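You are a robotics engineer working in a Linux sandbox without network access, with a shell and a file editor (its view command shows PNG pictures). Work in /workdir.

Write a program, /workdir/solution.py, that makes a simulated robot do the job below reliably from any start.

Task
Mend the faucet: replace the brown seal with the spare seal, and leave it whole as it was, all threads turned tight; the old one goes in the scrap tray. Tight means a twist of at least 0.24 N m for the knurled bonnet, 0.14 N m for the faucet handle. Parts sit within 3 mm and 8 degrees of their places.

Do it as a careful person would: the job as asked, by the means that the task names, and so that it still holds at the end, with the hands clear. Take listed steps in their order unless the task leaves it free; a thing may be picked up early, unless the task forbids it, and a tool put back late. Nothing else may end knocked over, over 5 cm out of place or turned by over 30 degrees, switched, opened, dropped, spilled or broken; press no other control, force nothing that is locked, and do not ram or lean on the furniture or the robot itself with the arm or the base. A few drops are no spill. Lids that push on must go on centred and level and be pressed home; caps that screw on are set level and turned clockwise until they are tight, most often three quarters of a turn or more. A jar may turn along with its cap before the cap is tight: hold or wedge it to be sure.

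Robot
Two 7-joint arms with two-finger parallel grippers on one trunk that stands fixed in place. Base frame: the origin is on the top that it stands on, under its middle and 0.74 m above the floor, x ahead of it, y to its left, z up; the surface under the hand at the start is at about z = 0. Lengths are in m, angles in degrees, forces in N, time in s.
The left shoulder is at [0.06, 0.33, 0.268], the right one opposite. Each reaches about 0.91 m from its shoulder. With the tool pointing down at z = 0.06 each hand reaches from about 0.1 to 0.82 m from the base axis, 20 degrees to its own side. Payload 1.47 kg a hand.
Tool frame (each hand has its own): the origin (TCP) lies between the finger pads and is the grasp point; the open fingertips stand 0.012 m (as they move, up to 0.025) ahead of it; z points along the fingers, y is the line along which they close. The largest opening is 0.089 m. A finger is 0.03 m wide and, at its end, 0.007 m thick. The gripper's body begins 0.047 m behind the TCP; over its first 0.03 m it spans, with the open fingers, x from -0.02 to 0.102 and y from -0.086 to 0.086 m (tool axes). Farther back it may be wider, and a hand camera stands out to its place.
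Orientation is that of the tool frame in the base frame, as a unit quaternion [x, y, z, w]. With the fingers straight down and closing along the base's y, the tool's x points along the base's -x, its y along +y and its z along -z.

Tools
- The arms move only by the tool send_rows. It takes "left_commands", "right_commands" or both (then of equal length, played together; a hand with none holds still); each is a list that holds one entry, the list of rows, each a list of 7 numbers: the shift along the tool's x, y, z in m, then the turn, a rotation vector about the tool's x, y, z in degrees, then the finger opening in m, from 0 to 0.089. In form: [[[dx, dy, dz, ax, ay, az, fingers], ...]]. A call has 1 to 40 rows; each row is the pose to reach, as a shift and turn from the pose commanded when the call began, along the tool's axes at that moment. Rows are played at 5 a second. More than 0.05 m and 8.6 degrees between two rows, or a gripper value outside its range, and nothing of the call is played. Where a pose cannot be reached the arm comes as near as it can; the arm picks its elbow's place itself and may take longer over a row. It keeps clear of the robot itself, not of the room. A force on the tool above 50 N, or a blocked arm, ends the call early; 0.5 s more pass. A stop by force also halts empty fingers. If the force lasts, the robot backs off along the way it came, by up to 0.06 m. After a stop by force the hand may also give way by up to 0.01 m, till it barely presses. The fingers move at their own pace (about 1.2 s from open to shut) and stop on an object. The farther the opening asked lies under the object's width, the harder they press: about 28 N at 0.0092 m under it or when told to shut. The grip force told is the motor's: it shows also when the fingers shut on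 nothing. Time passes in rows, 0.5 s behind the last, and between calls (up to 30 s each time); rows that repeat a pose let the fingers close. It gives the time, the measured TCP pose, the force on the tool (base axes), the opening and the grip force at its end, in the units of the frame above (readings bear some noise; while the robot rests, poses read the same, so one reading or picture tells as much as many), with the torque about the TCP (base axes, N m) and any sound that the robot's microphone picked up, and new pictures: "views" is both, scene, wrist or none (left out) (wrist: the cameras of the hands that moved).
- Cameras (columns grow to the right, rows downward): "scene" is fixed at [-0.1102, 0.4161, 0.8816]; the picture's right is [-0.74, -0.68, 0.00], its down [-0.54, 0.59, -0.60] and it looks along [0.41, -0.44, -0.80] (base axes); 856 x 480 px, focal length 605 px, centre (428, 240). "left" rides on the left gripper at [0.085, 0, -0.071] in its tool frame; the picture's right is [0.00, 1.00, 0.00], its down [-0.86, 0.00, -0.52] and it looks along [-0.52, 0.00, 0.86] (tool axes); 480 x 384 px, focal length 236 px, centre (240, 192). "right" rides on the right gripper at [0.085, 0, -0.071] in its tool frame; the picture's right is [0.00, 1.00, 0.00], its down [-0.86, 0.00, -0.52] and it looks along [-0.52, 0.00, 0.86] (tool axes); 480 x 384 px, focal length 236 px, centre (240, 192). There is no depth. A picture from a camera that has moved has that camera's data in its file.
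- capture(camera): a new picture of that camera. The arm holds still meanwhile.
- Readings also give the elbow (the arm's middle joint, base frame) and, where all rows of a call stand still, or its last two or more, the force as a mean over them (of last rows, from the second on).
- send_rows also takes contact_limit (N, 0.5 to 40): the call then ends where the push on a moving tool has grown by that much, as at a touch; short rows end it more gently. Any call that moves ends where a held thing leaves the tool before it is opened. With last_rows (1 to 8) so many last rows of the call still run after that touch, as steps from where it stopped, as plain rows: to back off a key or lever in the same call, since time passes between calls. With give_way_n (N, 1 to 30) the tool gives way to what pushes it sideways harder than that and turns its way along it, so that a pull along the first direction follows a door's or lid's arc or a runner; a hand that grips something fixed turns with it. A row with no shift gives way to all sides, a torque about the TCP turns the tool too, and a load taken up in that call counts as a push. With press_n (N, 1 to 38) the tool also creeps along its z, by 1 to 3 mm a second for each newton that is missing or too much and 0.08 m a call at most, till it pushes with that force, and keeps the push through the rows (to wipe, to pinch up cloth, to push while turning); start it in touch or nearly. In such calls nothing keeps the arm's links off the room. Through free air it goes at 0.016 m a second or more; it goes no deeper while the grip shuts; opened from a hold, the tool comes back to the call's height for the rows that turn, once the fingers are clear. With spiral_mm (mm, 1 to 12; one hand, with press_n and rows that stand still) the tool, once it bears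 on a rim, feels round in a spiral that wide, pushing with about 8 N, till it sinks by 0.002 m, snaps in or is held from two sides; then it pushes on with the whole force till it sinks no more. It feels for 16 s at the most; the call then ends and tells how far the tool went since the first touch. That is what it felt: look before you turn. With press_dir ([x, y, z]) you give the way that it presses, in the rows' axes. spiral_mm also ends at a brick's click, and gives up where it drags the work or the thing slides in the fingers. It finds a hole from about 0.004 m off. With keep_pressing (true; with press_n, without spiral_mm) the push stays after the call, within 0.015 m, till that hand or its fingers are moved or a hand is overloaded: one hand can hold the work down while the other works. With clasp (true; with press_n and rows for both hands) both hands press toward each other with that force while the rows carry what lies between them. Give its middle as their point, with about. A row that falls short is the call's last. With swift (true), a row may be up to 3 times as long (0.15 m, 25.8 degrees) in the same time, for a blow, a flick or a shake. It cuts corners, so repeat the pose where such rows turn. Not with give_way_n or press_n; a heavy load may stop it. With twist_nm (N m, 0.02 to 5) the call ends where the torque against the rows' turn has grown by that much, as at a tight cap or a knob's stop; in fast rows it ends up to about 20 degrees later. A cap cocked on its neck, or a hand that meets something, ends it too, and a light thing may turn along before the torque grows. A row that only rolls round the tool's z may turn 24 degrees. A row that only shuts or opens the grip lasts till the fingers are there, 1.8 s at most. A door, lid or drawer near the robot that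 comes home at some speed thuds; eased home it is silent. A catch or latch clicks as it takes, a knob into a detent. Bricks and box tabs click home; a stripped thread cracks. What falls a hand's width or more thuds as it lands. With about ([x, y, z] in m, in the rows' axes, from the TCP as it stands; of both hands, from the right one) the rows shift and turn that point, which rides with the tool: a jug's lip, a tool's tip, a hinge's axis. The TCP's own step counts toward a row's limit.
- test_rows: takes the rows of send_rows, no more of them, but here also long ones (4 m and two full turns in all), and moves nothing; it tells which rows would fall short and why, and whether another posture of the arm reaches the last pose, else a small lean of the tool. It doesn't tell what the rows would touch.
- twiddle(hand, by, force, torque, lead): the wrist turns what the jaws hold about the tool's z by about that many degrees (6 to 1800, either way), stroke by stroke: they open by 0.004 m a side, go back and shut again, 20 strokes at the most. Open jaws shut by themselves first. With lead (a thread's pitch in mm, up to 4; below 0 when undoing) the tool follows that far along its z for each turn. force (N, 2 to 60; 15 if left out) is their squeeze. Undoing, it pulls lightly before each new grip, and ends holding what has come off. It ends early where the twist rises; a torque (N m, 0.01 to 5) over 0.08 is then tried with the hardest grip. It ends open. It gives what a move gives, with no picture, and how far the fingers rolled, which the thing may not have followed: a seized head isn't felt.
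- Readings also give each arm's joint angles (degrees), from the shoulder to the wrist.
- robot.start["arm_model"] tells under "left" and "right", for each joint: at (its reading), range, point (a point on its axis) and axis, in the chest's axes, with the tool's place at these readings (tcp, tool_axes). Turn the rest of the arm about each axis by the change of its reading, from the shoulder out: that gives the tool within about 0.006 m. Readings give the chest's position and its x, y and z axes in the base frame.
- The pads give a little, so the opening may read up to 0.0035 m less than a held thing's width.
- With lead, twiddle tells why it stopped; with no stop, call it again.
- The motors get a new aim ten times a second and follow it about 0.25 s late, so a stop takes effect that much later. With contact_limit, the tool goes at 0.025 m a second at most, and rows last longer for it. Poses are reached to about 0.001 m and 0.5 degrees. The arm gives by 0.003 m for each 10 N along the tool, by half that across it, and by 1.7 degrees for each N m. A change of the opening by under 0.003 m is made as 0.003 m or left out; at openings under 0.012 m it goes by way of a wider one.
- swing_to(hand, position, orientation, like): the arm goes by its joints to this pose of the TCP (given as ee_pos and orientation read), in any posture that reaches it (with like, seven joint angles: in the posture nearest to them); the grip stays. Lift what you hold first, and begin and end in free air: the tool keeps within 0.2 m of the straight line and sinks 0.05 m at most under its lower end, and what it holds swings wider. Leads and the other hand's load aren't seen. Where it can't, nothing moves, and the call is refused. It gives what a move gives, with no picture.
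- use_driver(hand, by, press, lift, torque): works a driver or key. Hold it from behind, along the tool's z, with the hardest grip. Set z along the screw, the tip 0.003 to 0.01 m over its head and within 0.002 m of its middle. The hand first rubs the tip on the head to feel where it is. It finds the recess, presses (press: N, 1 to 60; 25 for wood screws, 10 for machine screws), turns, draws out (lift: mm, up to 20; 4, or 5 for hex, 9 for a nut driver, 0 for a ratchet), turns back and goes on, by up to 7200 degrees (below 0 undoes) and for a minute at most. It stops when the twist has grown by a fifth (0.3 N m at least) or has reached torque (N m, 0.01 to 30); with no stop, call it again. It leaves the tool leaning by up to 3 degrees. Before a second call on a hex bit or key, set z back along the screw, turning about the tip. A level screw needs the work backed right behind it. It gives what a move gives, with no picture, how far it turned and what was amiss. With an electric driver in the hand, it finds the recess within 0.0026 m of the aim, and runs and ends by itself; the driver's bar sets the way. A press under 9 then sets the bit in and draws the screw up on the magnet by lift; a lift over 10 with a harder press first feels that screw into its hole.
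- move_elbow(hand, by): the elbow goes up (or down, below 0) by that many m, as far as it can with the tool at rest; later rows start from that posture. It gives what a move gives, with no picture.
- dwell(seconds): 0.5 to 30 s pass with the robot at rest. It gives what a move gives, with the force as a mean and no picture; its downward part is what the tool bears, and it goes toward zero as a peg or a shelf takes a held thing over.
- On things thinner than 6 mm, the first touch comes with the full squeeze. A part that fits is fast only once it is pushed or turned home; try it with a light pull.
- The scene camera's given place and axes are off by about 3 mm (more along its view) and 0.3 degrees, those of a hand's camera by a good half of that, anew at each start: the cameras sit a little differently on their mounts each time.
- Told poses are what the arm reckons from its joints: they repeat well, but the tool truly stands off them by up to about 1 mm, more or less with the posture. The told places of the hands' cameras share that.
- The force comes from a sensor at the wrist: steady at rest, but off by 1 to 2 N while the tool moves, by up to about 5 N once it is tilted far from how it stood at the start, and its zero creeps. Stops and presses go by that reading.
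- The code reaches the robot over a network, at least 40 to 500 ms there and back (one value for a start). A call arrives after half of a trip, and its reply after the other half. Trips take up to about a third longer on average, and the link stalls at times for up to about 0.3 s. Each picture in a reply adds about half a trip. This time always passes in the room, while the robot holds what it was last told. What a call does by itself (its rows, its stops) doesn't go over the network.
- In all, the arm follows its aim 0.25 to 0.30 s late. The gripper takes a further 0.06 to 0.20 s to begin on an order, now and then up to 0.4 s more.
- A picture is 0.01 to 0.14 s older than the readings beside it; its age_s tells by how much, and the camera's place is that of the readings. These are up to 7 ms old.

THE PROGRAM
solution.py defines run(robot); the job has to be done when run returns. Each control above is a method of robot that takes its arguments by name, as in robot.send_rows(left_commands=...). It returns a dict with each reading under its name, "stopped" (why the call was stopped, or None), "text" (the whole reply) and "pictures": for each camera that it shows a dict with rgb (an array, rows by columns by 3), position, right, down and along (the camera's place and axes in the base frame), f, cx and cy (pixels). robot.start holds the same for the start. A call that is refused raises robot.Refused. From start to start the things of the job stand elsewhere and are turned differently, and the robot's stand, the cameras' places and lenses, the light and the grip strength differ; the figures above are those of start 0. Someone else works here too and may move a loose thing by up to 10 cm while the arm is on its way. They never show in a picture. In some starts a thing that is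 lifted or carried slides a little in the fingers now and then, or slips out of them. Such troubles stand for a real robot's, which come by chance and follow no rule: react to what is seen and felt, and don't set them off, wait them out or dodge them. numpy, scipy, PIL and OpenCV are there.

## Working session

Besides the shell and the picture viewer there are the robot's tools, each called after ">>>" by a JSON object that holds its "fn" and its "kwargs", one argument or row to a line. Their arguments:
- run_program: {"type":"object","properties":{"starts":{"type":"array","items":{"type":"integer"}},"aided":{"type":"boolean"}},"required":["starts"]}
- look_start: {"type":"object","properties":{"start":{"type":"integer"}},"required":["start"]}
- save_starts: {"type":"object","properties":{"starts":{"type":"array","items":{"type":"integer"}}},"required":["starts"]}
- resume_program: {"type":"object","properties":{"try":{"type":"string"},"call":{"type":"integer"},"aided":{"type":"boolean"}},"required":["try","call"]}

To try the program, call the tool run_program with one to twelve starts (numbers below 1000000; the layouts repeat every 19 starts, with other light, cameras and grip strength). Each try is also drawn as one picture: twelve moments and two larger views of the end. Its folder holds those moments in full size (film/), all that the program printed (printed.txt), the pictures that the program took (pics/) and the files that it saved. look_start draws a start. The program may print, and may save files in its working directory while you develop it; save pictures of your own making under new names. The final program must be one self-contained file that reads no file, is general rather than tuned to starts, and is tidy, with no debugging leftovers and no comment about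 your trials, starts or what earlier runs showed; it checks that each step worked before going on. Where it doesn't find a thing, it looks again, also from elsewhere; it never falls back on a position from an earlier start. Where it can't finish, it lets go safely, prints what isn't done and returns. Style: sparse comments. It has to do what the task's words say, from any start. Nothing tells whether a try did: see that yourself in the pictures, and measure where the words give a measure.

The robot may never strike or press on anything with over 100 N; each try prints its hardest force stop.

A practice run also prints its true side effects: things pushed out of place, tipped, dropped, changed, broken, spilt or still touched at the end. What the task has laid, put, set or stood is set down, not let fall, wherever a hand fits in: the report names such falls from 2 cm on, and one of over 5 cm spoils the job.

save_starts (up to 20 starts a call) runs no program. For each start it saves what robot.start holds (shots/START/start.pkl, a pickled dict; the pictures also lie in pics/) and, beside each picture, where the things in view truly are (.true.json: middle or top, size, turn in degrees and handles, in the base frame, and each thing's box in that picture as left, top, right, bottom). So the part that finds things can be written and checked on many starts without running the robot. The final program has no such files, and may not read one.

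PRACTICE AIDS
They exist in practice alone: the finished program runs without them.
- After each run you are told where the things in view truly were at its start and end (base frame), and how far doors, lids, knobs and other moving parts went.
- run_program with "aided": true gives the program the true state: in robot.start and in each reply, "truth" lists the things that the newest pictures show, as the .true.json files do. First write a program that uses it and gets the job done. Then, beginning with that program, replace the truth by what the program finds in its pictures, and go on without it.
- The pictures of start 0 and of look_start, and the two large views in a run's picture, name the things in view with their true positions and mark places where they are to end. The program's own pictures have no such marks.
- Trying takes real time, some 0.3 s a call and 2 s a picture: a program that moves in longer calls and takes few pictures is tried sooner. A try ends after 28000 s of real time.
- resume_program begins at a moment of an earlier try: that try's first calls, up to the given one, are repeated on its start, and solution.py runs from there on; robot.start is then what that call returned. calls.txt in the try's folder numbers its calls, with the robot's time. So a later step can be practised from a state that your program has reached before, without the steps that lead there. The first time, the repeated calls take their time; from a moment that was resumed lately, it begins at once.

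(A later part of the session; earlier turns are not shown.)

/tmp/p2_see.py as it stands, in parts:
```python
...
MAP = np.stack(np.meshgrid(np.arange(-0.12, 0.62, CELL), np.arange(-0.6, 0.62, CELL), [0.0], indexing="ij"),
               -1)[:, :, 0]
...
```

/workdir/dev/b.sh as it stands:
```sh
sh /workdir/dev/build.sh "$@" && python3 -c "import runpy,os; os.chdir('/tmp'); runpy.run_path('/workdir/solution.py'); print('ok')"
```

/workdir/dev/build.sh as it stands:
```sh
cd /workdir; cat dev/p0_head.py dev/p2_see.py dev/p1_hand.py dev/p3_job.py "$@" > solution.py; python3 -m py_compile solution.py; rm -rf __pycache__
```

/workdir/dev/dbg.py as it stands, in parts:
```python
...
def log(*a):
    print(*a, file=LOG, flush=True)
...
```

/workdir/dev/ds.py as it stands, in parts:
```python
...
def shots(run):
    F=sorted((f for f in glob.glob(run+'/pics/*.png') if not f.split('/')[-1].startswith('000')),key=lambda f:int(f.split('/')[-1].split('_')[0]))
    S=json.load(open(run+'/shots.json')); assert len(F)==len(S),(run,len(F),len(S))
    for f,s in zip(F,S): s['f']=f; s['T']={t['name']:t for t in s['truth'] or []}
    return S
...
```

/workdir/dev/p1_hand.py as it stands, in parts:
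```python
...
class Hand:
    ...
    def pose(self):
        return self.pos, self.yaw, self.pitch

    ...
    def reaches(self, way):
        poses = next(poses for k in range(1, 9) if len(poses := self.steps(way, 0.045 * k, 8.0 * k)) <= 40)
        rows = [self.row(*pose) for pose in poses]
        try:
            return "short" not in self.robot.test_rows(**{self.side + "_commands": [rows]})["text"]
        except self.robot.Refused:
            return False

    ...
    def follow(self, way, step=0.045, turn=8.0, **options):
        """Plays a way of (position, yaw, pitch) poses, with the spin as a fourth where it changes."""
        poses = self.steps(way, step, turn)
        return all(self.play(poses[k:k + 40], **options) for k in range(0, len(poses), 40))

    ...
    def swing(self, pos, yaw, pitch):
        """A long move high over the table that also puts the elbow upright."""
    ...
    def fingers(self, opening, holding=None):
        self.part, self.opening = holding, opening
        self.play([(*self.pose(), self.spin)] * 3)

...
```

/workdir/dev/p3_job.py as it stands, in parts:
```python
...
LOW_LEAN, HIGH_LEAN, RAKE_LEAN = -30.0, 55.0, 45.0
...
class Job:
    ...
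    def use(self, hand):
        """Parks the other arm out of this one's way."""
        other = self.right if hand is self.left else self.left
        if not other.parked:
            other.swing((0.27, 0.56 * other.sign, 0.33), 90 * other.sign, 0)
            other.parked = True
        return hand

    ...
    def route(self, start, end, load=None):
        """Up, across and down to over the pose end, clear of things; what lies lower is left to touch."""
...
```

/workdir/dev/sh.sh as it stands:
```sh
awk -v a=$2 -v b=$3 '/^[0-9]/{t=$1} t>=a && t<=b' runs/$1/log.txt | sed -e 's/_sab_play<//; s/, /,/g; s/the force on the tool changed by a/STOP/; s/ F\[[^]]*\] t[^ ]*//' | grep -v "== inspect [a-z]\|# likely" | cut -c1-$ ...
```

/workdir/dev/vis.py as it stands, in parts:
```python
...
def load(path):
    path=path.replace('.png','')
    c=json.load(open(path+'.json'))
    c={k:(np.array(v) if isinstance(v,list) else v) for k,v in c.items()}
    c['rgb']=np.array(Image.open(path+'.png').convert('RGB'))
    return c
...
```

```bash
cd /workdir && python3 dev/ov.py runs/046_start420 runs/046_start422 runs/046_start423 runs/046_start426
```

```text
start420 2246 shift 101:SLIP shift 404:SABdropbrown[-19,-15] fNone survey 469:no-bro0.16 491:bro0.71@217,-122,4/up shift 522:SABok 554:SABdropwhite[21,5] fNone survey 614:no-whi0.36 635:no-whi0.28 663:no-whi0.30 694:no-whi0.04 shift 784:pushR 796:rakeL survey 846:no-whi0.38 869:no-whi0.36 891:no-whi0.24 920:no-whi0.37 944:no-whi0.26 957:SHORT@to_height<swing<hover 969:no-whi0.36 991:no-whi0.27 1007:no-whi0.27 1023:no-whi0.27 1047:no-whi0.23 survey 1099:no-whi0.37 1122:no-whi0.28 1151:no-whi0.23 1169:no-whi0.23 1233:pushR 1247:rakeL survey 1299:no-whi0.38 1322:no-whi0.36 1344:no-whi0.24 1376:no-whi0.35 1400:no-whi0.27 1429:no-whi0.30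 1446:no-whi0.30 1474:no-whi0.35 1501:no-whi0.29 1521:no-whi0.29 1521:SABFAILEDthewhitepressureringwasnotfound 1549:SABdropknurl[6,15] fNone survey 1615:no-knu0.13 1642:no-knu0.20 1661:no-knu0.20 1686:no-knu0.18 survey 1761:no-knu0.36 ...
start422 2644 shift 390:SABdropbrown[-28,18] fNone survey 441:SHORT@to_height<swing<hover 460:no-bro0.05 480:bro0.75@238,178,4/up shift 522:bro0.70@286,-303,4/up 522:SABok 561:SABdropwhite[-10,-18] fNone survey 632:no-whi0.08 657:whi0.74@287,-48,14/up shift 688:SABok 711:SABdropknurl[15,-1] fNone survey 785:no-knu0.16 812:knu0.55@372,123,17/lie shift 850:knu0.54@371,123,17/lie shift 887:knu0.56@371,122,17/lie shift 925:knu0.55@371,123,17/lie shift 962:knu0.55@371,122,17/lie shift 999:knu0.53@371,122,17/lie shift 1035:knu0.55@372,123,17/lie survey 1094:no-knu0.17 1119:knu0.56@371,122,17/lie 1145:no-knu0.19 1154:FORCESTOP@hover<inspect<find 1177:no-knu0.17 survey 1245:no-knu0.35 1272:no-knu0.38 1301:no-knu0.17 1327:knu0.55@371,122,17/lie 1353:no-knu0.14 1379:no-knu0.25 1420:no-knu0.17 1451:no-knu0.26 1482:no-knu0.10 1513:no-knu0.26 survey 1568:no-knu0.17 1592:knu0.54@370,122,17/lie 1618:no-knu0.16 1658:no-knu0.16 survey 1734:no-knu0.36 1760:no-knu0.39 1787:no-knu0.29 ...
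start423 1475 fa0.56 fa0.58 shift 377:SABdropbrown[31,-8] fNone survey 442:no-bro0.08 467:bro0.64@338,-203,12/lie shift 517:bro0.69@239,-354,12/lie 517:SABok 550:SABdropwhite[11,-21] fNone survey 616:no-whi0.07 639:whi0.87@254,-138,4/up shift 682:SABok 702:no-knu0.13 survey 761:no-knu0.17 789:knu0.81@397,-203,16/up shift 855:SABdropknurl[3,8] f21.9 f21.2 f21.4 f21.3 f21.4 f21.1 f21.3 977:SABFAILEDtheknurledbonnetdoesnotcomeoff 1004:SABdropspare[-5,-1] f33.6 f33.3 1059:SLIP f33.5 1087:SLIP f33.5 f33.7 1143:SLIP f33.0 1170:FORCESTOP@fingers<grip<hold_on_f f33.2 1191:SABFAILEDthesparesealdoesnotcomeoff 1216:SABdropwhite[-2,-24] f25.0 f25.2 1254:FORCESTOP@fingers<grip<hold_on_f f25.2 1270:SLIP f26.2 1286:FORCESTOP@fingers<grip<hold_on_f f25.6 f25.5 1319:FORCESTOP@fingers<grip<hold_on_f f25.5 1330:SABFAILEDthewhitepressureringdoesnotcomeoff 1348:SABdropfauce[-3,23] fNone ...
start426 1971 shift 479:SABdropbrown[-9,-14] fNone survey 556:no-bro0.09 576:bro0.61@334,-110,12/lie shift 641:bro0.72@289,-311,22/lie 641:SABok 686:SABdropwhite[30,19] fNone survey 765:no-whi0.07 792:whi0.89@347,98,4/up shift 843:SABok 872:SABdropknurl[2,4] f23.3 914:SABok 942:SABdropspare[10,-11] fNone survey shift 1070:SHORT@lean_in<rake<sweep 1070:pushR 1072:SHORT@to_height<swing<use 1127:rakeL survey shift 1219:SABok 1248:SABdropwhite[10,17] fNone survey 1324:no-whi0.06 1351:whi0.89@401,97,4/up shift 1406:SABok 1425:SABdropfauce[35,11] fNone survey 1497:no-fau0.09 1522:fau0.60@236,90,15/lie shift 1589:fau0.78@377,-127,15/lie shift 1637:SABok 1669:SABdropknurl[-23,-37] fNone survey 1745:no-knu0.04 1775:knu0.67@265,-111,16/inv shift 1844:knu0.54@367,182,17/lie shift 1910:knu0.54@207,161,17/lie shift 1962:SABok 
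```

```bash
cd /workdir && sh dev/b.sh && sh dev/sh.sh 046_start422 786 900 190 | cut -c1-190
```

```text
ok
790.3 l to_height<swing<hover [113.5,110.8,279.7] y90 w60.0 
793.0 l swing<hover<inspect [279.5,99.4,299.9] y-0 w60.0 
795.4 l hover<inspect<find [362.5,116.4,139.9] y-45 w60.0 
  # find_loose knurled bonnet 0.46 [371.3,121.2,17.3] ax[-0.21,0.98,0.0] lv0.0 n1 1.2s
798.3 l to_height<swing<hover [362.1,117.0,280.2] y-45 w60.0 
800.0 l swing<hover<inspect [279.7,99.7,300.0] y0 w60.0 
803.6 l hover<inspect<find [362.8,116.8,139.1] y90 w60.0 
  # find_loose knurled bonnet 0.55 [371.3,122.9,17.3] ax[-0.21,0.98,0.0] lv0.0 n2 2.8s
812.0 l hover<inspect<find [362.7,116.8,140.3] y-135 w60.0 
  # find_loose knurled bonnet 0.55 [372.0,122.8,17.3] ax[-0.21,0.98,0.0] lv0.0 n3 3.9s
== inspect -> 0.55 [372.0,122.8,17.3] ax[-0.21,0.98,0.0] lv0.0
== shift knurled bonnet
819.7 l shift<make_ready [371.2,129.7,110.1] y-78 w54.8 
822.5 l to_height<touch<land [371.3,129.1,67.8] y-78 w54.8 STOP
823.4 l to_height<seize<shift [371.3,129.1,69.7] y-78 w54.8 
824.6 l fingers<seize<shift [371.2,129.1,69.6] y-78 w54.8 
828.1 l to_height<seize<shift [371.0,128.6,140.1] y-78 w54.8 
== shift -> None
836.9 l hover<inspect<find [372.3,122.3,140.0] y0 w60.0 
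  # find_loose knurled bonnet 0.47 [372.7,122.5,17.3] ax[0.16,-0.99,0.0] lv0.0 n1 1.2s
841.9 l hover<inspect<find [372.1,122.7,139.8] y90 w60.0 
  # find_loose knurled bonnet 0.56 [371.5,123.6,17.3] ax[-0.21,0.98,0.0] lv0.0 n2 2.5s
850.4 l hover<inspect<find [371.5,122.4,140.4] y-90 w60.0 
  # find_loose knurled bonnet 0.54 [371.0,122.7,17.3] ax[-0.26,0.97,0.0] lv0.0 n3 3.8s
== inspect -> 0.54 [371.0,122.7,17.3] ax[-0.26,0.97,0.0] lv0.0
== shift knurled bonnet
856.7 l shift<make_ready [369.2,129.4,110.1] y-75 w54.8 
859.7 l to_height<touch<land [369.3,128.9,62.4] y-75 w54.8 STOP
860.6 l to_height<seize<shift [369.2,128.8,64.7] y-75 w54.8 
861.8 l fingers<seize<shift [369.2,128.8,64.6] y-75 w54.8 
865.3 l to_height<seize<shift [368.7,129.2,136.6] y-75 w54.8 
== shift -> None
873.8 l hover<inspect<find [371.3,122.5,140.1] y0 w60.0 
  # find_loose knurled bonnet 0.49 [372.4,121.6,17.3] ax[-0.26,0.97,0.0] lv0.0 n1 1.4s
879.0 l hover<inspect<find [371.4,122.6,140.7] y90 w60.0 
  # find_loose knurled bonnet 0.57 [371.5,122.9,17.3] ax[-0.26,0.97,0.0] lv0.0 n2 2.5s
887.5 l hover<inspect<find [370.9,122.8,140.1] y-90 w60.0 
  # find_loose knurled bonnet 0.56 [371.3,122.3,17.3] ax[-0.26,0.97,0.0] lv0.0 n3 3.6s
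== inspect -> 0.56 [371.3,122.3,17.3] ax[-0.26,0.97,0.0] lv0.0
== shift knurled bonnet
894.1 l shift<make_ready [369.6,128.7,110.5] y-75 w54.8 
897.3 l to_height<touch<land [370.0,128.5,59.4] y-75 w54.8 STOP
898.1 l to_height<seize<shift [370.0,128.4,61.7] y-75 w54.8 
899.4 l fingers<seize<shift [369.9,128.4,61.6] y-75 w54.8 
```

```bash
cd /workdir && python3 dev/pk.py 046_start422 795 815; cat dev/sh.sh; cat dev/pk.py; cat dev/mont.py
```

```text
runs/046_start422/pics/517_left.png runs/046_start422/pics/522_left.png runs/046_start422/pics/525_left.png
awk -v a=$2 -v b=$3 '/^[0-9]/{t=$1} t>=a && t<=b' runs/$1/log.txt | sed -e 's/_sab_play<//; s/, /,/g; s/the force on the tool changed by a/STOP/; s/ F\[[^]]*\] t[^ ]*//' | grep -v "== inspect [a-z]\|# likely" | cut -c1-${4:-170}
import sys,glob
def pics(run):
    d='runs/'+run
    T=[float(l.split()[1]) for l in open(d+'/calls.txt') if 'capture' in l]
    F=sorted((f for f in glob.glob(d+'/pics/*.png') if not f.split('/')[-1].startswith('000')),key=lambda f:int(f.split('/')[-1].split('_')[0]))
    return list(zip(T,F))
if __name__=='__main__':
    print(' '.join(f for t,f in pics(sys.argv[1]) if float(sys.argv[2])<=t<=float(sys.argv[3])))
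import sys,glob
from PIL import Image, ImageDraw
out=sys.argv[1]; cols=int(sys.argv[2]); sc=float(sys.argv[3]); fs=sys.argv[4:]
ims=[Image.open(f).convert('RGB') for f in fs]
ims=[i.resize((int(i.width*sc),int(i.height*sc)),Image.LANCZOS) for i in ims]
w=max(i.width for i in ims);h=max(i.height for i in ims)
M=Image.new('RGB',(w*cols,h*((len(ims)+cols-1)//cols)))
for k,i in enumerate(ims):
    ImageDraw.Draw(i).text((3,3),'/'.join(fs[k].split('/')[-3::2]),fill=(0,255,0))
    M.paste(i,((k%cols)*w,(k//cols)*h))
M.save(out)
```

```bash
cd /workdir && python3 dev/mont.py pics/a1.png 3 1.0 runs/046_start422/pics/517_left.png runs/046_start422/pics/522_left.png runs/046_start422/pics/525_left.png; awk '$1>700 && $1<830' runs/046_start422/log.txt | grep -o "^[0-9.]* \|| knurl[^|]*" | grep -B1 knurl | tail -8; python3 - <<'EOF'
import json
S=json.load(open('/workdir/runs/046_start422/shots.json'))
for s in S:
    if 795<=s['t']<=813: print(s['t'],[(t['name'],t['centre'],t['tilt'],t['yaw']) for t in s['truth'] if 'leaf' not in t['name']])
EOF
```

```text
795.4 []
803.6 []
812.0 []
```

View /workdir/pics/a1.png

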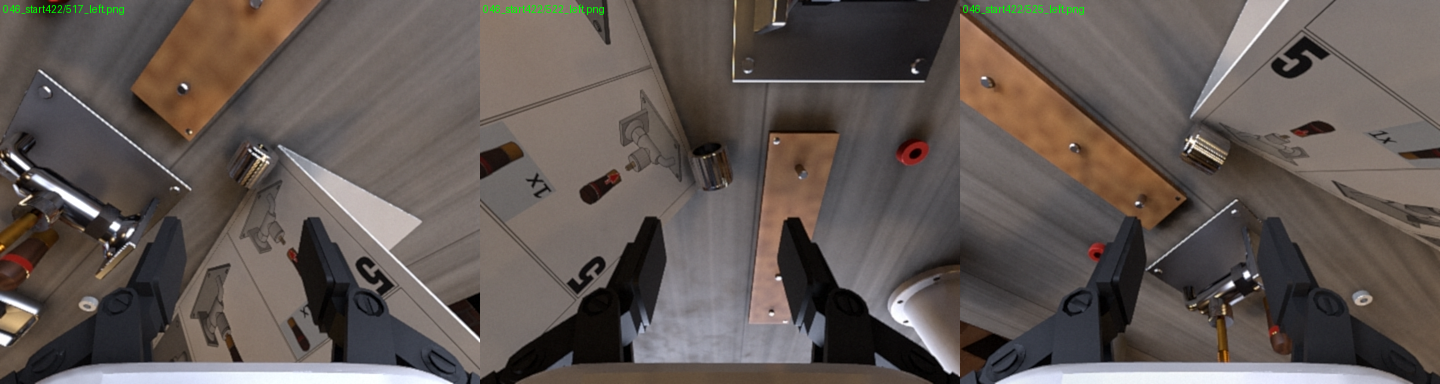

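```bash
cd /workdir && for r in 421 425; do echo == $r; python3 - <<EOF
import re
t=0
out=[]
for l in open('/workdir/runs/046_start$r/log.txt'):
    l=l.strip()
    if l[0].isdigit():
        t=int(float(l.split()[0]))
    elif l.startswith('# find_loose'): last=l
    elif l.startswith('== inspect ->'):
        m=re.search(r'find_loose (\w+).*? (-?\d\.\d\d) \[(.*?)\] ax\[(.*?)\].* n(\d)',last); ax=float(m[4].split(', ')[2])
        if 'None' not in l or float(m[2])>.4: out.append(f"{t}:{'no-' if 'None' in l else ''}{m[1][:3]}{m[2]}@{','.join(str(round(float(x))) for x in m[3].split(', '))}/{'up' if ax>.5 else 'inv' if ax<-.5 else 'lie'}")
    elif l.startswith('== SAB'): out.append(f'\n{t}:{l[3:].replace(" ","")}')
    elif l.startswith('== rake ->'): out.append(f"{t}:{'push' if ', 0.0,' in l else 'rake'}{l[13].upper()}")
    elif l.startswith('== shift') and '->' not in l: out.append('shift')
print(' '.join(out))
EOF
done
```

```text
== 421
85:spa0.96@314,135,4/up shift 127:spa0.96@234,-67,4/up 240:fau0.76@361,42,35/up 357:knu0.84@301,-78,16/up 383:whi0.94@223,-133,4/up 
432:SABdropbrown[17,-3] 592:spa0.95@234,-67,4/up shift 620:spa0.95@335,-150,4/up 637:pushR 688:rakeL 1125:pushR 1174:rakeL 1256:bro0.38@335,-151,4/up shift 1315:bro0.36@241,-261,4/up 
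1315:SABok 1328:whi0.94@222,-132,4/up 
1353:SABdropwhite[-18,-29] 1456:whi0.69@204,16,4/up shift 1475:rakeR 1482:whi0.85@203,19,4/up shift 1501:whi0.85@204,19,4/up shift 1518:rakeR 1526:whi0.84@204,19,4/up shift 1547:whi0.86@203,18,4/up shift 1566:rakeR 1575:whi0.85@204,19,4/up shift 1592:whi0.86@204,18,4/up 1680:whi0.69@204,16,4/up 1753:pushR 1802:rakeL 1910:whi0.69@203,16,4/up 2138:whi0.70@203,16,4/up 2206:pushR 2256:rakeL 2359:whi0.70@203,16,4/up 
2502:SABFAILEDthewhitepressureringwasnotfound 2514:knu0.84@300,-78,16/up 
2539:SABdropknurl[26,36] 2772:no-knu0.41@362,42,26/inv 3191:knu0.41@362,42,26/inv shift 3234:knu0.40@364,41,26/inv shift 3245:fau0.75@362,42,35/up shift 3268:fau0.76@312,191,35/up 3535:knu0.43@313,189,26/inv shift 3579:knu0.44@311,188,26/inv shift 3590:fau0.75@310,190,35/up shift 3618:fau0.77@384,294,35/up 3905:knu0.43@386,292,26/inv shift 3956:knu0.45@385,293,26/inv shift 3967:fau0.77@384,293,35/up shift 3994:fau0.60@554,259,15/lie shift 4029:fau0.67@554,260,15/lie shift 4066:fau0.67@554,260,15/lie shift 4102:fau0.67@553,260,15/lie shift 4141:fau0.71@569,251,15/lie shift 4183:fau0.80@511,257,35/up 4490:knu0.45@511,257,26/inv shift 4534:knu0.44@511,257,26/inv shift 4547:fau0.80@510,257,35/up shift 4574:fau0.76@235,-66,35/up 4878:knu0.42@236,-68,26/inv shift 4922:knu0.42@236,-66,26/inv shift 4933:fau0.76@235,-66,35/up shift 4960:fau0.67@404,-39,15/lie shift 5006:fau0.74@374,-35,15/lie shift 5051:fau0.76@360,-18,35/up 5315:knu0.43@362,-17,26/inv shift 5359:knu0.43@360,-18,26/inv shift 5370:fau0.79@360,-18,35/up shift 5394:fau0.80@355,168,35/up 5525:knu0.46@356,169,26/inv shift 5569:knu0.44@355,166,26/inv shift 5580:fau0.78@355,168,35/up shift 5603:fau0.78@382,293,35/up 5883:knu0.45@384,291,26/inv shift 5927:knu0.45@384,292,26/inv shift 
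5952:SABFAILEDtheknurledbonnetcouldnotbestoodup 6046:pushR 6096:rakeL 6137:spa0.91@242,-261,4/up shift 6173:spa0.96@208,-125,4/up 
6194:SABdropspare[-10,4] 6271:pushR 6321:rakeL 6416:pushR 6467:rakeL 
6500:SABFAILEDthesparesealwasnotfound 6510:fau0.79@384,292,35/up 
6520:SABdropped
== 425
90:spa0.93@363,126,4/up shift 132:spa0.92@216,-85,4/up 244:fau0.66@312,156,35/up 365:knu0.80@277,-108,16/up 393:whi0.87@325,-61,4/up 
443:SABdropbrown[22,-30] 514:no-bro0.42@314,147,12/lie 608:spa0.92@216,-84,4/up shift 639:spa0.93@204,-120,4/up 657:pushR 683:fau0.67@312,155,35/up shift 737:fau0.68@325,188,35/up 791:rakeL 985:bro0.63@241,-96,12/lie shift 1035:bro0.64@241,-96,12/lie shift 1047:spa0.94@204,-122,4/up shift 1083:spa0.93@216,-155,4/up 1087:knu0.78@277,-108,16/up shift 1115:knu0.80@324,-127,16/up 1172:bro0.70@239,-255,12/lie 
1172:SABok 1187:whi0.87@325,-61,4/up 
1212:SABdropwhite[35,-2] 1394:pushR 1446:rakeL 1904:pushR 1957:rakeL 
2225:SABFAILEDthewhitepressureringwasnotfound 2239:knu0.79@324,-126,16/up 
2261:SABdropknurl[32,25] 2355:no-knu0.48@305,179,27/lie 2558:knu0.54@303,180,27/lie shift 2593:knu0.54@304,182,17/lie shift 2617:fau0.64@337,187,35/up shift 2663:fau0.71@354,-35,35/up 2709:knu0.61@328,268,17/lie shift 2751:knu0.84@325,267,16/up 
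2751:SABok 2755:spa0.94@216,-155,4/up 
2777:SABdropspare[-10,9] 2832:spa0.93@180,343,4/up shift 2868:spa0.94@366,205,4/up 
2868:SABok 2873:fau0.72@354,-35,35/up 
2886:SABdropfauce[-22,7] 3026:no-fau0.48@177,298,35/up 3182:no-fau0.50@177,297,35/up 3402:fau0.50@176,297,35/up shift 3433:fau0.48@177,299,35/up shift 3464:fau0.44@176,300,35/up shift 3497:fau0.44@178,299,35/up shift 3534:fau0.45@176,299,35/up shift 3572:fau0.47@176,300,35/up shift 3612:fau0.45@176,299,35/up 3737:fau0.49@177,298,35/up 3918:fau0.46@177,298,35/up 4142:fau0.47@177,298,35/up 4321:fau0.49@177,298,35/up 
4404:SABFAILEDthefaucethandlewasnotfound 4418:knu0.84@325,267,16/up 
4440:SABdropknurl[-6,-12] 4542:no-knu0.49@192,-119,17/lie 4573:no-knu0.46@193,-120,17/lie 4603:no-knu0.46@193,-120,17/lie 4734:no-knu0.50@192,-119,17/lie 4764:no-knu0.50@192,-119,17/lie 4784:no-knu0.42@171,292,17/lie 5010:knu0.48@192,-119,17/lie shift 5077:knu0.51@306,-155,17/lie shift 5124:knu0.79@323,-68,16/up 
5124:SABok
```

```bash
cd /workdir && sh dev/sh.sh 046_start421 1456 1503 170 | grep -v "#"; python3 dev/pk.py 046_start421 1476 1483
```

```text
1456.4 l hover<inspect<find [200.6,14.9,149.8] y-45 w60.0 
== inspect -> 0.69 [203.6,16.0,4.0] ax[0.0,0.0,1.0] lv0.0
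== shift white pressure ring
== rake white pressure ring
1460.2 l to_height<swing<use [200.8,15.0,280.4] y-45 w60.0 
1463.2 l swing<use<lean_in [269.4,560.1,330.4] y90 w60.0 
1465.9 r fingers<lean_in<rake [270.5,-559.4,330.0] y-90 w0.0 
1468.7 r swing<lean_in<rake [280.2,-99.1,300.0] y-0 w0.0 
1472.6 r lean_in<rake<shift [220.6,-45.1,110.0] y-90 w0.0 
1475.1 r lean_in<rake<shift [220.5,-44.6,110.1] y-47 w0.0 SHORT ,approached as far as the arm can: row 8 (row 8: the arm would meet t[24.4,-31.5,30.6,172.9,102.3,38.9,-17
== rake -> ('right',0.008,array([-16.,-29.,  0.]))
== shift -> None
1476.6 r to_height<swing<use [221.5,-44.6,279.6] y-47 w0.0 
1478.8 r swing<use<hover [269.7,-560.0,330.0] y-90 w0.0 
1482.7 l hover<inspect<find [203.4,16.6,139.5] y45 w60.0 
== inspect -> 0.85 [203.3,18.9,4.0] ax[0.0,0.0,1.0] lv0.0
== shift white pressure ring
1486.5 l shift<make_ready [203.6,18.9,124.8] y60 w42.8 
1489.8 l to_height<touch<land [203.8,18.7,71.3] y60 w42.8 STOP
1490.7 l to_height<seize<shift [203.6,18.6,73.3] y60 w42.8 
1492.0 l fingers<seize<shift [203.7,18.6,73.3] y60 w42.8 
1495.2 l to_height<seize<shift [203.1,19.4,136.3] y60 w42.8 
== shift -> None
1496.7 l to_height<swing<hover [202.9,18.9,280.3] y60 w60.0 
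1498.8 l swing<hover<inspect [280.0,100.4,299.8] y-0 w60.0 
1501.2 l hover<inspect<find [202.4,19.0,139.8] y45 w60.0 
== inspect -> 0.85 [203.5,18.6,4.0] ax[0.0,0.0,1.0] lv0.0
== shift white pressure ring
== rake white pressure ring
runs/046_start421/pics/871_left.png
```

```bash
cd /workdir && sh dev/sh.sh 046_start425 1350 1447 150 | grep -v "#"; awk '$1>1205 && $1<2230' runs/046_start425/log.txt | grep -o "^[0-9.]* \|| white[^|]*" | grep -B1 white | tail -12 | tr '\n' ' '
```

```text
1356.7 l hover<inspect<find [186.0,104.9,140.1] y-90 w59.6 
== inspect -> None
1361.2 l to_height<swing<hover [186.1,105.4,280.2] y-90 w0.0 
1366.9 l swing<hover<brush_off [280.2,99.6,299.6] y-0 w0.0 
1369.2 l hover<brush_off<candidates [253.4,85.8,130.3] y-0 w0.0 
1372.0 l to_height<touch<brush_off [253.6,85.6,91.5] y-0 w0.0 
1375.9 l brush_off<candidates<find [253.7,25.9,91.2] y-0 w0.0 
1377.1 l to_height<brush_off<candidates [253.6,25.6,160.2] y-0 w0.0 
== rake white pressure ring
1378.5 l to_height<swing<use [254.0,26.0,280.0] y-0 w0.0 
1381.5 l swing<use<lean_in [269.7,559.8,330.1] y90 w0.0 
1384.9 r fingers<lean_in<rake [270.5,-560.3,329.6] y-90 w0.0 
1387.7 r swing<lean_in<rake [279.4,-99.8,299.6] y0 w0.0 
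1391.8 r lean_in<rake<sweep [219.3,-44.4,109.8] y-90 w0.0 
1394.4 r lean_in<rake<sweep [219.4,-44.1,110.0] y-47 w0.0 SHORT ,approached as far as the arm can: row 8 (row 8: the arm would meet t[25.5,-31.1,29.6,
== rake -> ('right',0.0,False)
== rake white pressure ring
1396.0 r to_height<swing<use [218.6,-44.9,279.8] y-48 w0.0 
1398.4 r swing<use<lean_in [269.8,-561.0,330.1] y-90 w0.0 
1399.9 l fingers<lean_in<rake [270.1,559.6,330.0] y90 w0.0 
1402.7 l swing<lean_in<rake [279.5,99.6,300.0] y0 w0.0 
1406.8 l lean_in<rake<sweep [219.6,136.0,109.8] y70 w0.0 
1410.1 l lean_in<rake<sweep [219.3,135.5,110.1] y-20 w0.0 
1414.1 l rake<sweep<candidates [212.4,107.3,37.3] y-20 w0.0 
1416.9 l rake<sweep<candidates [202.2,78.1,37.0] y-20 w0.0 STOP
1418.0 l rake<sweep<candidates [201.8,79.2,38.2] y-20 w0.0 
1419.6 l to_height<touch<rake [202.6,79.3,31.4] y-20 w0.0 
1422.0 l rake<sweep<candidates [211.8,107.0,31.2] y-20 w0.0 
1424.0 l rake<sweep<candidates [240.0,107.2,38.7] y-20 w0.0 
1427.0 l rake<sweep<candidates [230.1,78.2,37.4] y-20 w0.0 STOP
1428.0 l rake<sweep<candidates [229.9,79.5,38.7] y-20 w0.0 
1429.6 l to_height<touch<rake [230.6,78.9,31.3] y-20 w0.0 
1432.0 l rake<sweep<candidates [240.0,107.2,31.2] y-20 w0.0 
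1434.0 l rake<sweep<candidates [268.7,107.5,37.7] y-20 w0.0  | fauce [329,186,36] y91 t5
1436.8 l rake<sweep<candidates [258.0,79.3,37.7] y-20 w0.0 STOP | fauce [326,187,35] y91 t0
1437.8 l rake<sweep<candidates [259.0,80.2,38.9] y-20 w0.0 
1439.4 l to_height<touch<rake [258.9,80.2,30.9] y-20 w0.0 
1441.8 l rake<sweep<candidates [269.1,107.1,31.0] y-20 w0.0  | fauce [331,188,36] y91 t7
1446.0 l rake<sweep<candidates [219.9,135.6,110.9] y70 w0.0  | fauce [326,187,35] y91 t0
== rake -> ('left',0.008,False)
1208.6  | white [325, -60, 4] y-90 t0 1210.8  | white [255, 43, 134] y-90 t0 1212.8  | white [247, 33, 10] y115 t180 
```

```bash
cd /workdir && sh dev/sh.sh 046_start423 850 900 170 | grep -v "#"; sh dev/sh.sh 046_start426 870 900 170 | grep -v "#" | tail -22
```

```text
850.6 l fingers<grip<take [360.4,-149.3,34.2] y-0 w34.9  | knurl [361,-148,17] y-88 t0
== take -> [-0.1  0.  17.7]
853.8 l drop [222.6,-48.4,187.1] y-0 w34.9  | knurl [223,-48,170] y-88 t0
855.4 l fingers<drop [222.6,-48.3,187.0] y-0 w50.4  | knurl [221,-53,103] y-98 t25
== SAB drop knurl [3,8]
856.6 l fingers<back_off<lost [222.6,-48.3,187.0] y-0 w50.4 
857.4 l to_height<back_off<lost [222.6,-48.3,187.0] y-0 w50.4 
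== feel_part knurled bonnet
858.6 l fingers<descend<feel_part [222.6,-48.3,187.0] y-0 w50.4 
859.6 l descend<feel_part<lost [219.4,-56.8,187.1] y-0 w50.4 
860.6 l to_height<touch<descend [219.4,-56.1,180.7] y-0 w50.4 
862.4 l fingers<descend<feel_part [219.4,-56.1,180.8] y-0 w15.1 
863.2 l descend<feel_part<lost [219.4,-56.1,180.8] y-0 w15.1 
865.7 l to_height<touch<descend [219.5,-56.6,144.1] y-0 w15.1 STOP | knurl [223,-52,103] y-97 t27
866.6 l to_height<feel_part<lost [219.5,-56.5,148.7] y-0 w15.1  | knurl [221,-53,102] y-96 t32
== feel_part -> 21.9
== take_off knurled bonnet
868.8 l fingers<descend<hold_on_faucet [219.4,-56.5,148.5] y-0 w50.4 
869.6 l descend<hold_on_faucet<lift_off [219.5,-56.5,148.5] y-0 w50.4 
871.5 l to_height<touch<descend [219.6,-55.8,128.2] y-0 w50.4 STOP | knurl [221,-52,102] y-96 t27
872.7 l fingers<back_off<lost [219.7,-55.8,128.4] y-0 w50.4  | knurl [221,-52,102] y-96 t28
873.7 l to_height<back_off<lost [219.3,-56.4,159.7] y-0 w50.4 
== feel_part knurled bonnet
874.9 l fingers<descend<feel_part [219.4,-56.3,159.6] y-0 w50.4 
875.7 l descend<feel_part<lost [219.4,-56.3,159.7] y-0 w50.4 
878.1 l to_height<touch<descend [219.2,-55.9,180.7] y-0 w50.4 
879.9 l fingers<descend<feel_part [219.2,-55.9,180.7] y-0 w15.1 
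880.7 l descend<feel_part<lost [219.2,-55.9,180.7] y-0 w15.1 
883.2 l to_height<touch<descend [219.1,-55.9,143.4] y-0 w15.1 STOP | knurl [223,-53,102] y-97 t31
884.0 l to_height<feel_part<lost [219.3,-56.0,147.9] y-0 w15.1  | knurl [220,-53,102] y-96 t32
== feel_part -> 21.2
886.6 l fingers<descend<hold_on_faucet [219.2,-55.9,147.6] y-0 w50.4 
887.4 l descend<hold_on_faucet<lift_off [219.2,-55.9,147.6] y-0 w50.4 
889.2 l to_height<touch<descend [219.3,-55.6,119.8] y-0 w50.4 
890.9 l fingers<grip<hold_on_faucet [219.7,-54.1,119.3] y0 w45.7  | knurl [221,-53,102] y-97 t32
892.9 l fingers<back_off<lost [219.7,-54.1,119.3] y0 w50.0 
894.2 l to_height<back_off<lost [219.9,-56.1,160.4] y0 w50.0 
== feel_part knurled bonnet
895.4 l fingers<descend<feel_part [219.8,-56.0,160.0] y0 w50.0 
896.2 l descend<feel_part<lost [219.8,-56.0,160.1] y0 w50.0 
897.8 l to_height<touch<descend [219.7,-56.0,181.6] y0 w50.0 
899.8 l fingers<descend<feel_part [219.7,-56.0,181.4] y0 w14.8 
870.6 l drop [272.2,-2.5,186.5] y-0 w34.8 
872.6 l fingers<drop [272.1,-2.6,187.0] y-0 w50.4 
== SAB drop knurl [2,4]
874.1 l fingers<back_off<lost [272.1,-2.6,187.0] y-0 w50.4 
875.3 l to_height<back_off<lost [272.1,-2.6,187.0] y-0 w50.4 
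== feel_part knurled bonnet
876.9 l fingers<descend<feel_part [272.1,-2.6,187.0] y-0 w50.4 
878.8 l descend<feel_part<lost [270.5,-5.1,186.7] y-0 w50.4 
880.2 l to_height<touch<descend [270.1,-5.8,180.9] y-0 w50.4 
882.4 l fingers<descend<feel_part [270.2,-5.8,181.1] y-0 w15.2 
883.5 l descend<feel_part<lost [270.2,-5.8,181.1] y-0 w15.2 
886.3 l to_height<touch<descend [270.4,-5.5,145.5] y-0 w15.2 STOP
887.5 l to_height<feel_part<lost [270.5,-5.4,149.8] y-0 w15.2 
== feel_part -> 23.3
== take_off knurled bonnet
889.9 l fingers<descend<hold_on_faucet [270.5,-5.4,149.6] y-0 w50.4 
891.0 l descend<hold_on_faucet<lift_off [270.5,-5.4,149.6] y-0 w50.4 
893.2 l to_height<touch<descend [270.1,-5.3,121.2] y-0 w50.4 
895.5 l fingers<grip<hold_on_faucet [270.4,-5.4,121.7] y-0 w34.1 
897.1 l to_height<touch<thread_holds [270.7,-5.9,128.1] y-0 w34.1 
```

```bash
cd /workdir && python3 dev/mont.py pics/a1.png 3 1.0 $(python3 dev/pk.py 046_start425 3380 3403) runs/046_start421/pics/871_left.png $(python3 dev/pk.py 046_start425 4530 4543 | cut -d' ' -f1,2)
```

```text
(no output)
```

View /workdir/pics/a1.png

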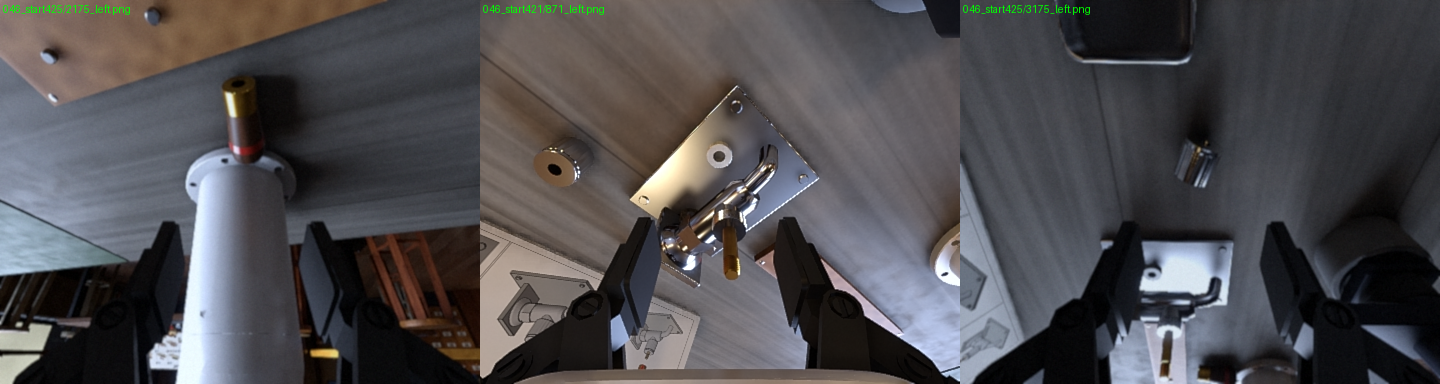

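```bash
cd /workdir && cat dev/x7.py; cat dev/x6.py | head -30; grep -h "SHORT" runs/046_*/log.txt | awk '{print $2,$3,$4,$5,$6,$7}' | sort | uniq -c | sort -rn | head -20; grep -h -m1 "lean_in.*SHORT" runs/046_start421/log.txt;  grep -n "^.* 1353\.\|^.* 1352\." runs/046_start421/calls.txt | cut -c1-100
```

```text
def run(robot):
    job=Job(robot)
    for hand in (job.left,job.right):
        job.use(hand); hand.fingers(0.0); hand.swing((0.28,0.1*hand.sign,0.3),0,0)
        for side in (hand.sign,-hand.sign):
          for dy,pitch,sp in ((0,45,1),(0,45,-1),(-20,45,1),(0,37,1)):
            res=[]
            for fx in (.17,.22,.27):
              s=""
              for fy in (-.105,-.055,-.005,.045,.095):
                F=np.array([fx+.015,fy,0]); yaw=hand.unwound(side*(90+dy),F); out=np.array([0,side,0.])
                way=[(F+.08*out+.13*UP,yaw,pitch,0),(F+.08*out+.13*UP,yaw,pitch,sp*side*(90+dy*sp)),(F+.07*out+.04*UP,yaw,pitch,sp*side*(90+dy*sp)),(F+.023*out+.028*UP,yaw,pitch,sp*side*(90+dy*sp))]
                P=[np.r_[hand.pos,hand.yaw,hand.pitch,0]]
                for w,n in zip(way,(14,5,4,3)):
                    l=P[-1]; P+=[l+(np.r_[w[0],w[1:]]-l)*k/n for k in range(1,n+1)]
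                rows=[]; prev=np.zeros(3)
                for p in P[1:]:
                    t=Rotation.from_matrix(hand.frame.T@tool_axes(*p[3:])).as_rotvec(degrees=True); a=np.linalg.norm(t)+1e-9; alt=t*(a-360)/a
                    if np.linalg.norm(alt-prev)<np.linalg.norm(t-prev): t=alt
                    prev=t; rows.append([float(v) for v in (*(hand.frame.T@(p[:3]-hand.pos)),*t,0.0)])
                try: txt=robot.test_rows(**{hand.side+"_commands":[rows]})["text"]
                except robot.Refused as e: txt="short refused"
                s+="." if "short" not in txt else "x"
              res.append(s)
            log("==",hand.side,side,dy,pitch,sp,res)

def run(robot):
    if "arm_model" not in robot.start: robot.start["arm_model"]={"left":{"point":[[.06,.33,0]]},"right":{"point":[[.06,-.33,0]]}}
    job=Job(robot); job.mounted=[]
    def truth():
        T={}
        for c in ("left","right"): T.update({t["name"]:t for t in robot.capture(camera=c)["truth"]})
        return T
    job.faucet=np.array(_F); job.relief=np.zeros(MAP.shape[:2]); p=np.array(_P)
    for k in range(3):
        log("== at",np.round((p-job.faucet)*1000))
        if abs(p[1]-job.faucet[1])>.036: break
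        job.rake(_PART,Sighting(1,p,UP,.006))
        T={}
        for hand in (job.left,job.right):
            if not hand.parked:
                hand.fingers(.06); job.hover(hand,[(job.faucet+[.015,.07*hand.sign,.12],70*hand.sign,30)])
                T.update({t["name"]:t for t in robot.capture(camera=hand.side)["truth"]})
        if _PART.name not in T:
            hand=job.left if job.left.parked else job.right
            hand.fingers(.06); job.hover(hand,[(job.faucet+[.015,.07*hand.sign,.12],70*hand.sign,30)])
            T.update({t["name"]:t for t in robot.capture(camera=hand.side)["truth"]})
        p=np.array(T[_PART.name]["centre"])
      1 r to_height<swing<use [270.3, -95.5, 110.2] y-40
      1 r to_height<swing<use [220.1, -45.6, 112.2] y-47
      1 r to_height<swing<hover [110.5, 117.2, 210.1] y-45
      1 r lean_in<rake<sweep [270.3, -95.4, 110.3] y-40
      1 r lean_in<rake<sweep [220.3, -45.0, 110.0] y-47
      1 r lean_in<rake<sweep [220.2, -45.4, 109.9] y-48
      1 r lean_in<rake<sweep [220.2, -45.0, 109.9] y-47
      1 r lean_in<rake<sweep [220.1, -45.7, 110.0] y-47
      1 r lean_in<rake<sweep [220.1, -45.3, 110.0] y-47
      1 r lean_in<rake<sweep [220.1, -44.4, 110.0] y-47
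      1 r lean_in<rake<sweep [219.9, -45.9, 110.1] y-48
      1 r lean_in<rake<sweep [219.9, -45.2, 110.2] y-47
      1 r lean_in<rake<sweep [219.7, -44.0, 110.3] y-47
      1 r lean_in<rake<sweep [219.4, -44.1, 110.0] y-47
      1 r lean_in<rake<shift [220.7, -44.6, 110.5] y-48
      1 r lean_in<rake<shift [220.5, -45.4, 110.0] y-47
      1 r lean_in<rake<shift [220.5, -44.6, 110.1] y-47
      1 l to_height<swing<hover [463.4, -308.1, 195.3] y62
      1 l to_height<swing<hover [375.8, -175.8, 61.8] y-150
      1 l to_height<swing<hover [309.7, -90.4, 56.6] y-120
637.1 r lean_in<rake<sweep [219.9, -45.9, 110.1] y-48 w0.0 F[-0.4, -0.1, -0.3] t-0.04 SHORT , approached as far as the arm can: row 8 (row 8: the arm would meet t[25.9, -31.4, 29.0, 173.2, 102.0, 38.4, -175.6]
737:737 1353.2 s send_rows
```

```bash
cd /workdir && cat > dev/x9.py <<'EOF'

def run(robot):
    job=Job(robot); job.mounted=[]; job.relief=np.zeros(MAP.shape[:2])
    hand=job.left if robot.start["pictures"]["left"]["rgb"] is not None and any(t["name"]=="faucet handle" and t["centre"][1]<-.05 for t in robot.start["truth"]) else job.right
    job.use(hand).fingers(0.0)
    for fx,fy in ((.17,.045),(.17,-.055),(.22,.045),(.22,-.055),(.22,-.105),(.27,.045),(.27,-.105)):
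        job.faucet=np.array([fx,fy,0.]); res=[]
        for spin,yaw in hand.sign*np.array(list(product((90.,-90.),(110.,90.,70.)))):
            hand.swing((0.28,0.1*hand.sign,0.3),0,0)
            start,*stroke=[(job.faucet+[a,hand.sign*b,0.03],yaw,RAKE_LEAN) for a,b in ((0.0,0.09),(-0.024,0.065),(-0.024,0.025),(0.032,0.065),(0.032,0.025))]
            way=job.route(hand.pose(),start); spun=[(*way[-1],spin)]
            s="T" if hand.reaches(way+spun+stroke) else "-"
            if hand.reaches(way) and hand.follow(way):
                s+="w"
                if hand.follow(spun):
                    s+="s"+("R" if hand.reaches(stroke) else "-")
                hand.follow([(*way[-1],0.0)])
            res.append(f"{spin*hand.sign:.0f}/{yaw*hand.sign:.0f}:{s}")
        log("== RES",hand.side,fx,fy," ".join(res))
EOF
sh dev/b.sh dev/dbg.py dev/x9.py
```

```text
ok
```

>>> {"fn": "run_program", "kwargs": {
  "starts": [400,411],
  "aided": true
}}

```text
start 400: the program ran to its end; ended at 444 s after 265 calls; force stops 0; side effects: none; picture: runs/047_start400/film.png
truly, at the start (base frame, m): spare seal middle [0.301, 0.137, 0.015], turned 17.0 degrees; knurled bonnet middle [0.27, -0.105, 0.08], turned -90.0 degrees; faucet handle middle [0.27, -0.105, 0.14], turned -90.0 degrees; scrap top [0.29, -0.405, 0.004], turned -90.0 degrees; faucet leaflet middle [0.566, -0.174, 0.133], turned -88.0 degrees; scrap tray middle [0.29, -0.405, 0.01], turned -90.0 degrees
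truly, at the end (base frame, m): spare seal middle [0.301, 0.137, 0.015], turned 17.0 degrees; knurled bonnet middle [0.27, -0.105, 0.08], turned -90.0 degrees; faucet handle middle [0.27, -0.105, 0.14], turned -90.0 degrees; scrap top [0.29, -0.405, 0.004], turned -90.0 degrees; faucet leaflet middle [0.566, -0.174, 0.133], turned -88.0 degrees; scrap tray middle [0.29, -0.405, 0.01], turned -90.0 degrees

start 411: the program ran to its end; ended at 407 s after 253 calls; force stops 0; side effects: none; picture: runs/047_start411/film.png
truly, at the start (base frame, m): spare seal middle [0.375, 0.146, 0.005], turned -59.0 degrees; knurled bonnet middle [0.27, 0.045, 0.08], turned -90.0 degrees; faucet handle middle [0.27, 0.045, 0.14], turned -90.0 degrees; scrap top [0.29, -0.255, 0.004], turned -90.0 degrees; faucet leaflet middle [0.547, 0.102, 0.133], turned -93.0 degrees; scrap tray middle [0.29, -0.255, 0.01], turned -90.0 degrees
truly, at the end (base frame, m): spare seal middle [0.375, 0.146, 0.005], turned -59.0 degrees; knurled bonnet middle [0.27, 0.045, 0.08], turned -90.0 degrees; faucet handle middle [0.27, 0.045, 0.14], turned -90.0 degrees; scrap top [0.29, -0.255, 0.004], turned -90.0 degrees; scrap tray middle [0.29, -0.255, 0.01], turned -90.0 degrees; faucet leaflet middle [0.547, 0.102, 0.133], turned -93.0 degrees
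```

```bash
cd /workdir && sh dev/b.sh; grep -h RES runs/047_*/log.txt
```

```text
ok
== RES left 0.17 0.045 90/110:- 90/90:- 90/70:- -90/110:- -90/90:- -90/70:-
== RES left 0.17 -0.055 90/110:-ws- 90/90:Tw 90/70:Tw -90/110:TwsR -90/90:- -90/70:TwsR
== RES left 0.22 0.045 90/110:- 90/90:- 90/70:TwsR -90/110:- -90/90:- -90/70:TwsR
== RES left 0.22 -0.055 90/110:Tw 90/90:Tw 90/70:TwsR -90/110:TwsR -90/90:TwsR -90/70:TwsR
== RES left 0.22 -0.105 90/110:Tw 90/90:Tw 90/70:TwsR -90/110:TwsR -90/90:TwsR -90/70:TwsR
== RES left 0.27 0.045 90/110:- 90/90:Tw 90/70:TwsR -90/110:- -90/90:TwsR -90/70:TwsR
== RES left 0.27 -0.105 90/110:Tw 90/90:Tw 90/70:TwsR -90/110:TwsR -90/90:TwsR -90/70:TwsR
== RES right 0.17 0.045 90/110:-ws- 90/90:TwsR 90/70:Tw -90/110:TwsR -90/90:TwsR -90/70:TwsR
== RES right 0.17 -0.055 90/110:- 90/90:- 90/70:- -90/110:- -90/90:- -90/70:-
== RES right 0.22 0.045 90/110:Tw 90/90:Tw 90/70:TwsR -90/110:TwsR -90/90:TwsR -90/70:TwsR
== RES right 0.22 -0.055 90/110:- 90/90:- 90/70:TwsR -90/110:- -90/90:- -90/70:TwsR
== RES right 0.22 -0.105 90/110:- 90/90:- 90/70:TwsR -90/110:- -90/90:- -90/70:TwsR
== RES right 0.27 0.045 90/110:Tw 90/90:TwsR 90/70:TwsR -90/110:TwsR -90/90:TwsR -90/70:TwsR
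== RES right 0.27 -0.105 90/110:- 90/90:TwsR 90/70:TwsR -90/110:- -90/90:Tws- -90/70:TwsR
```

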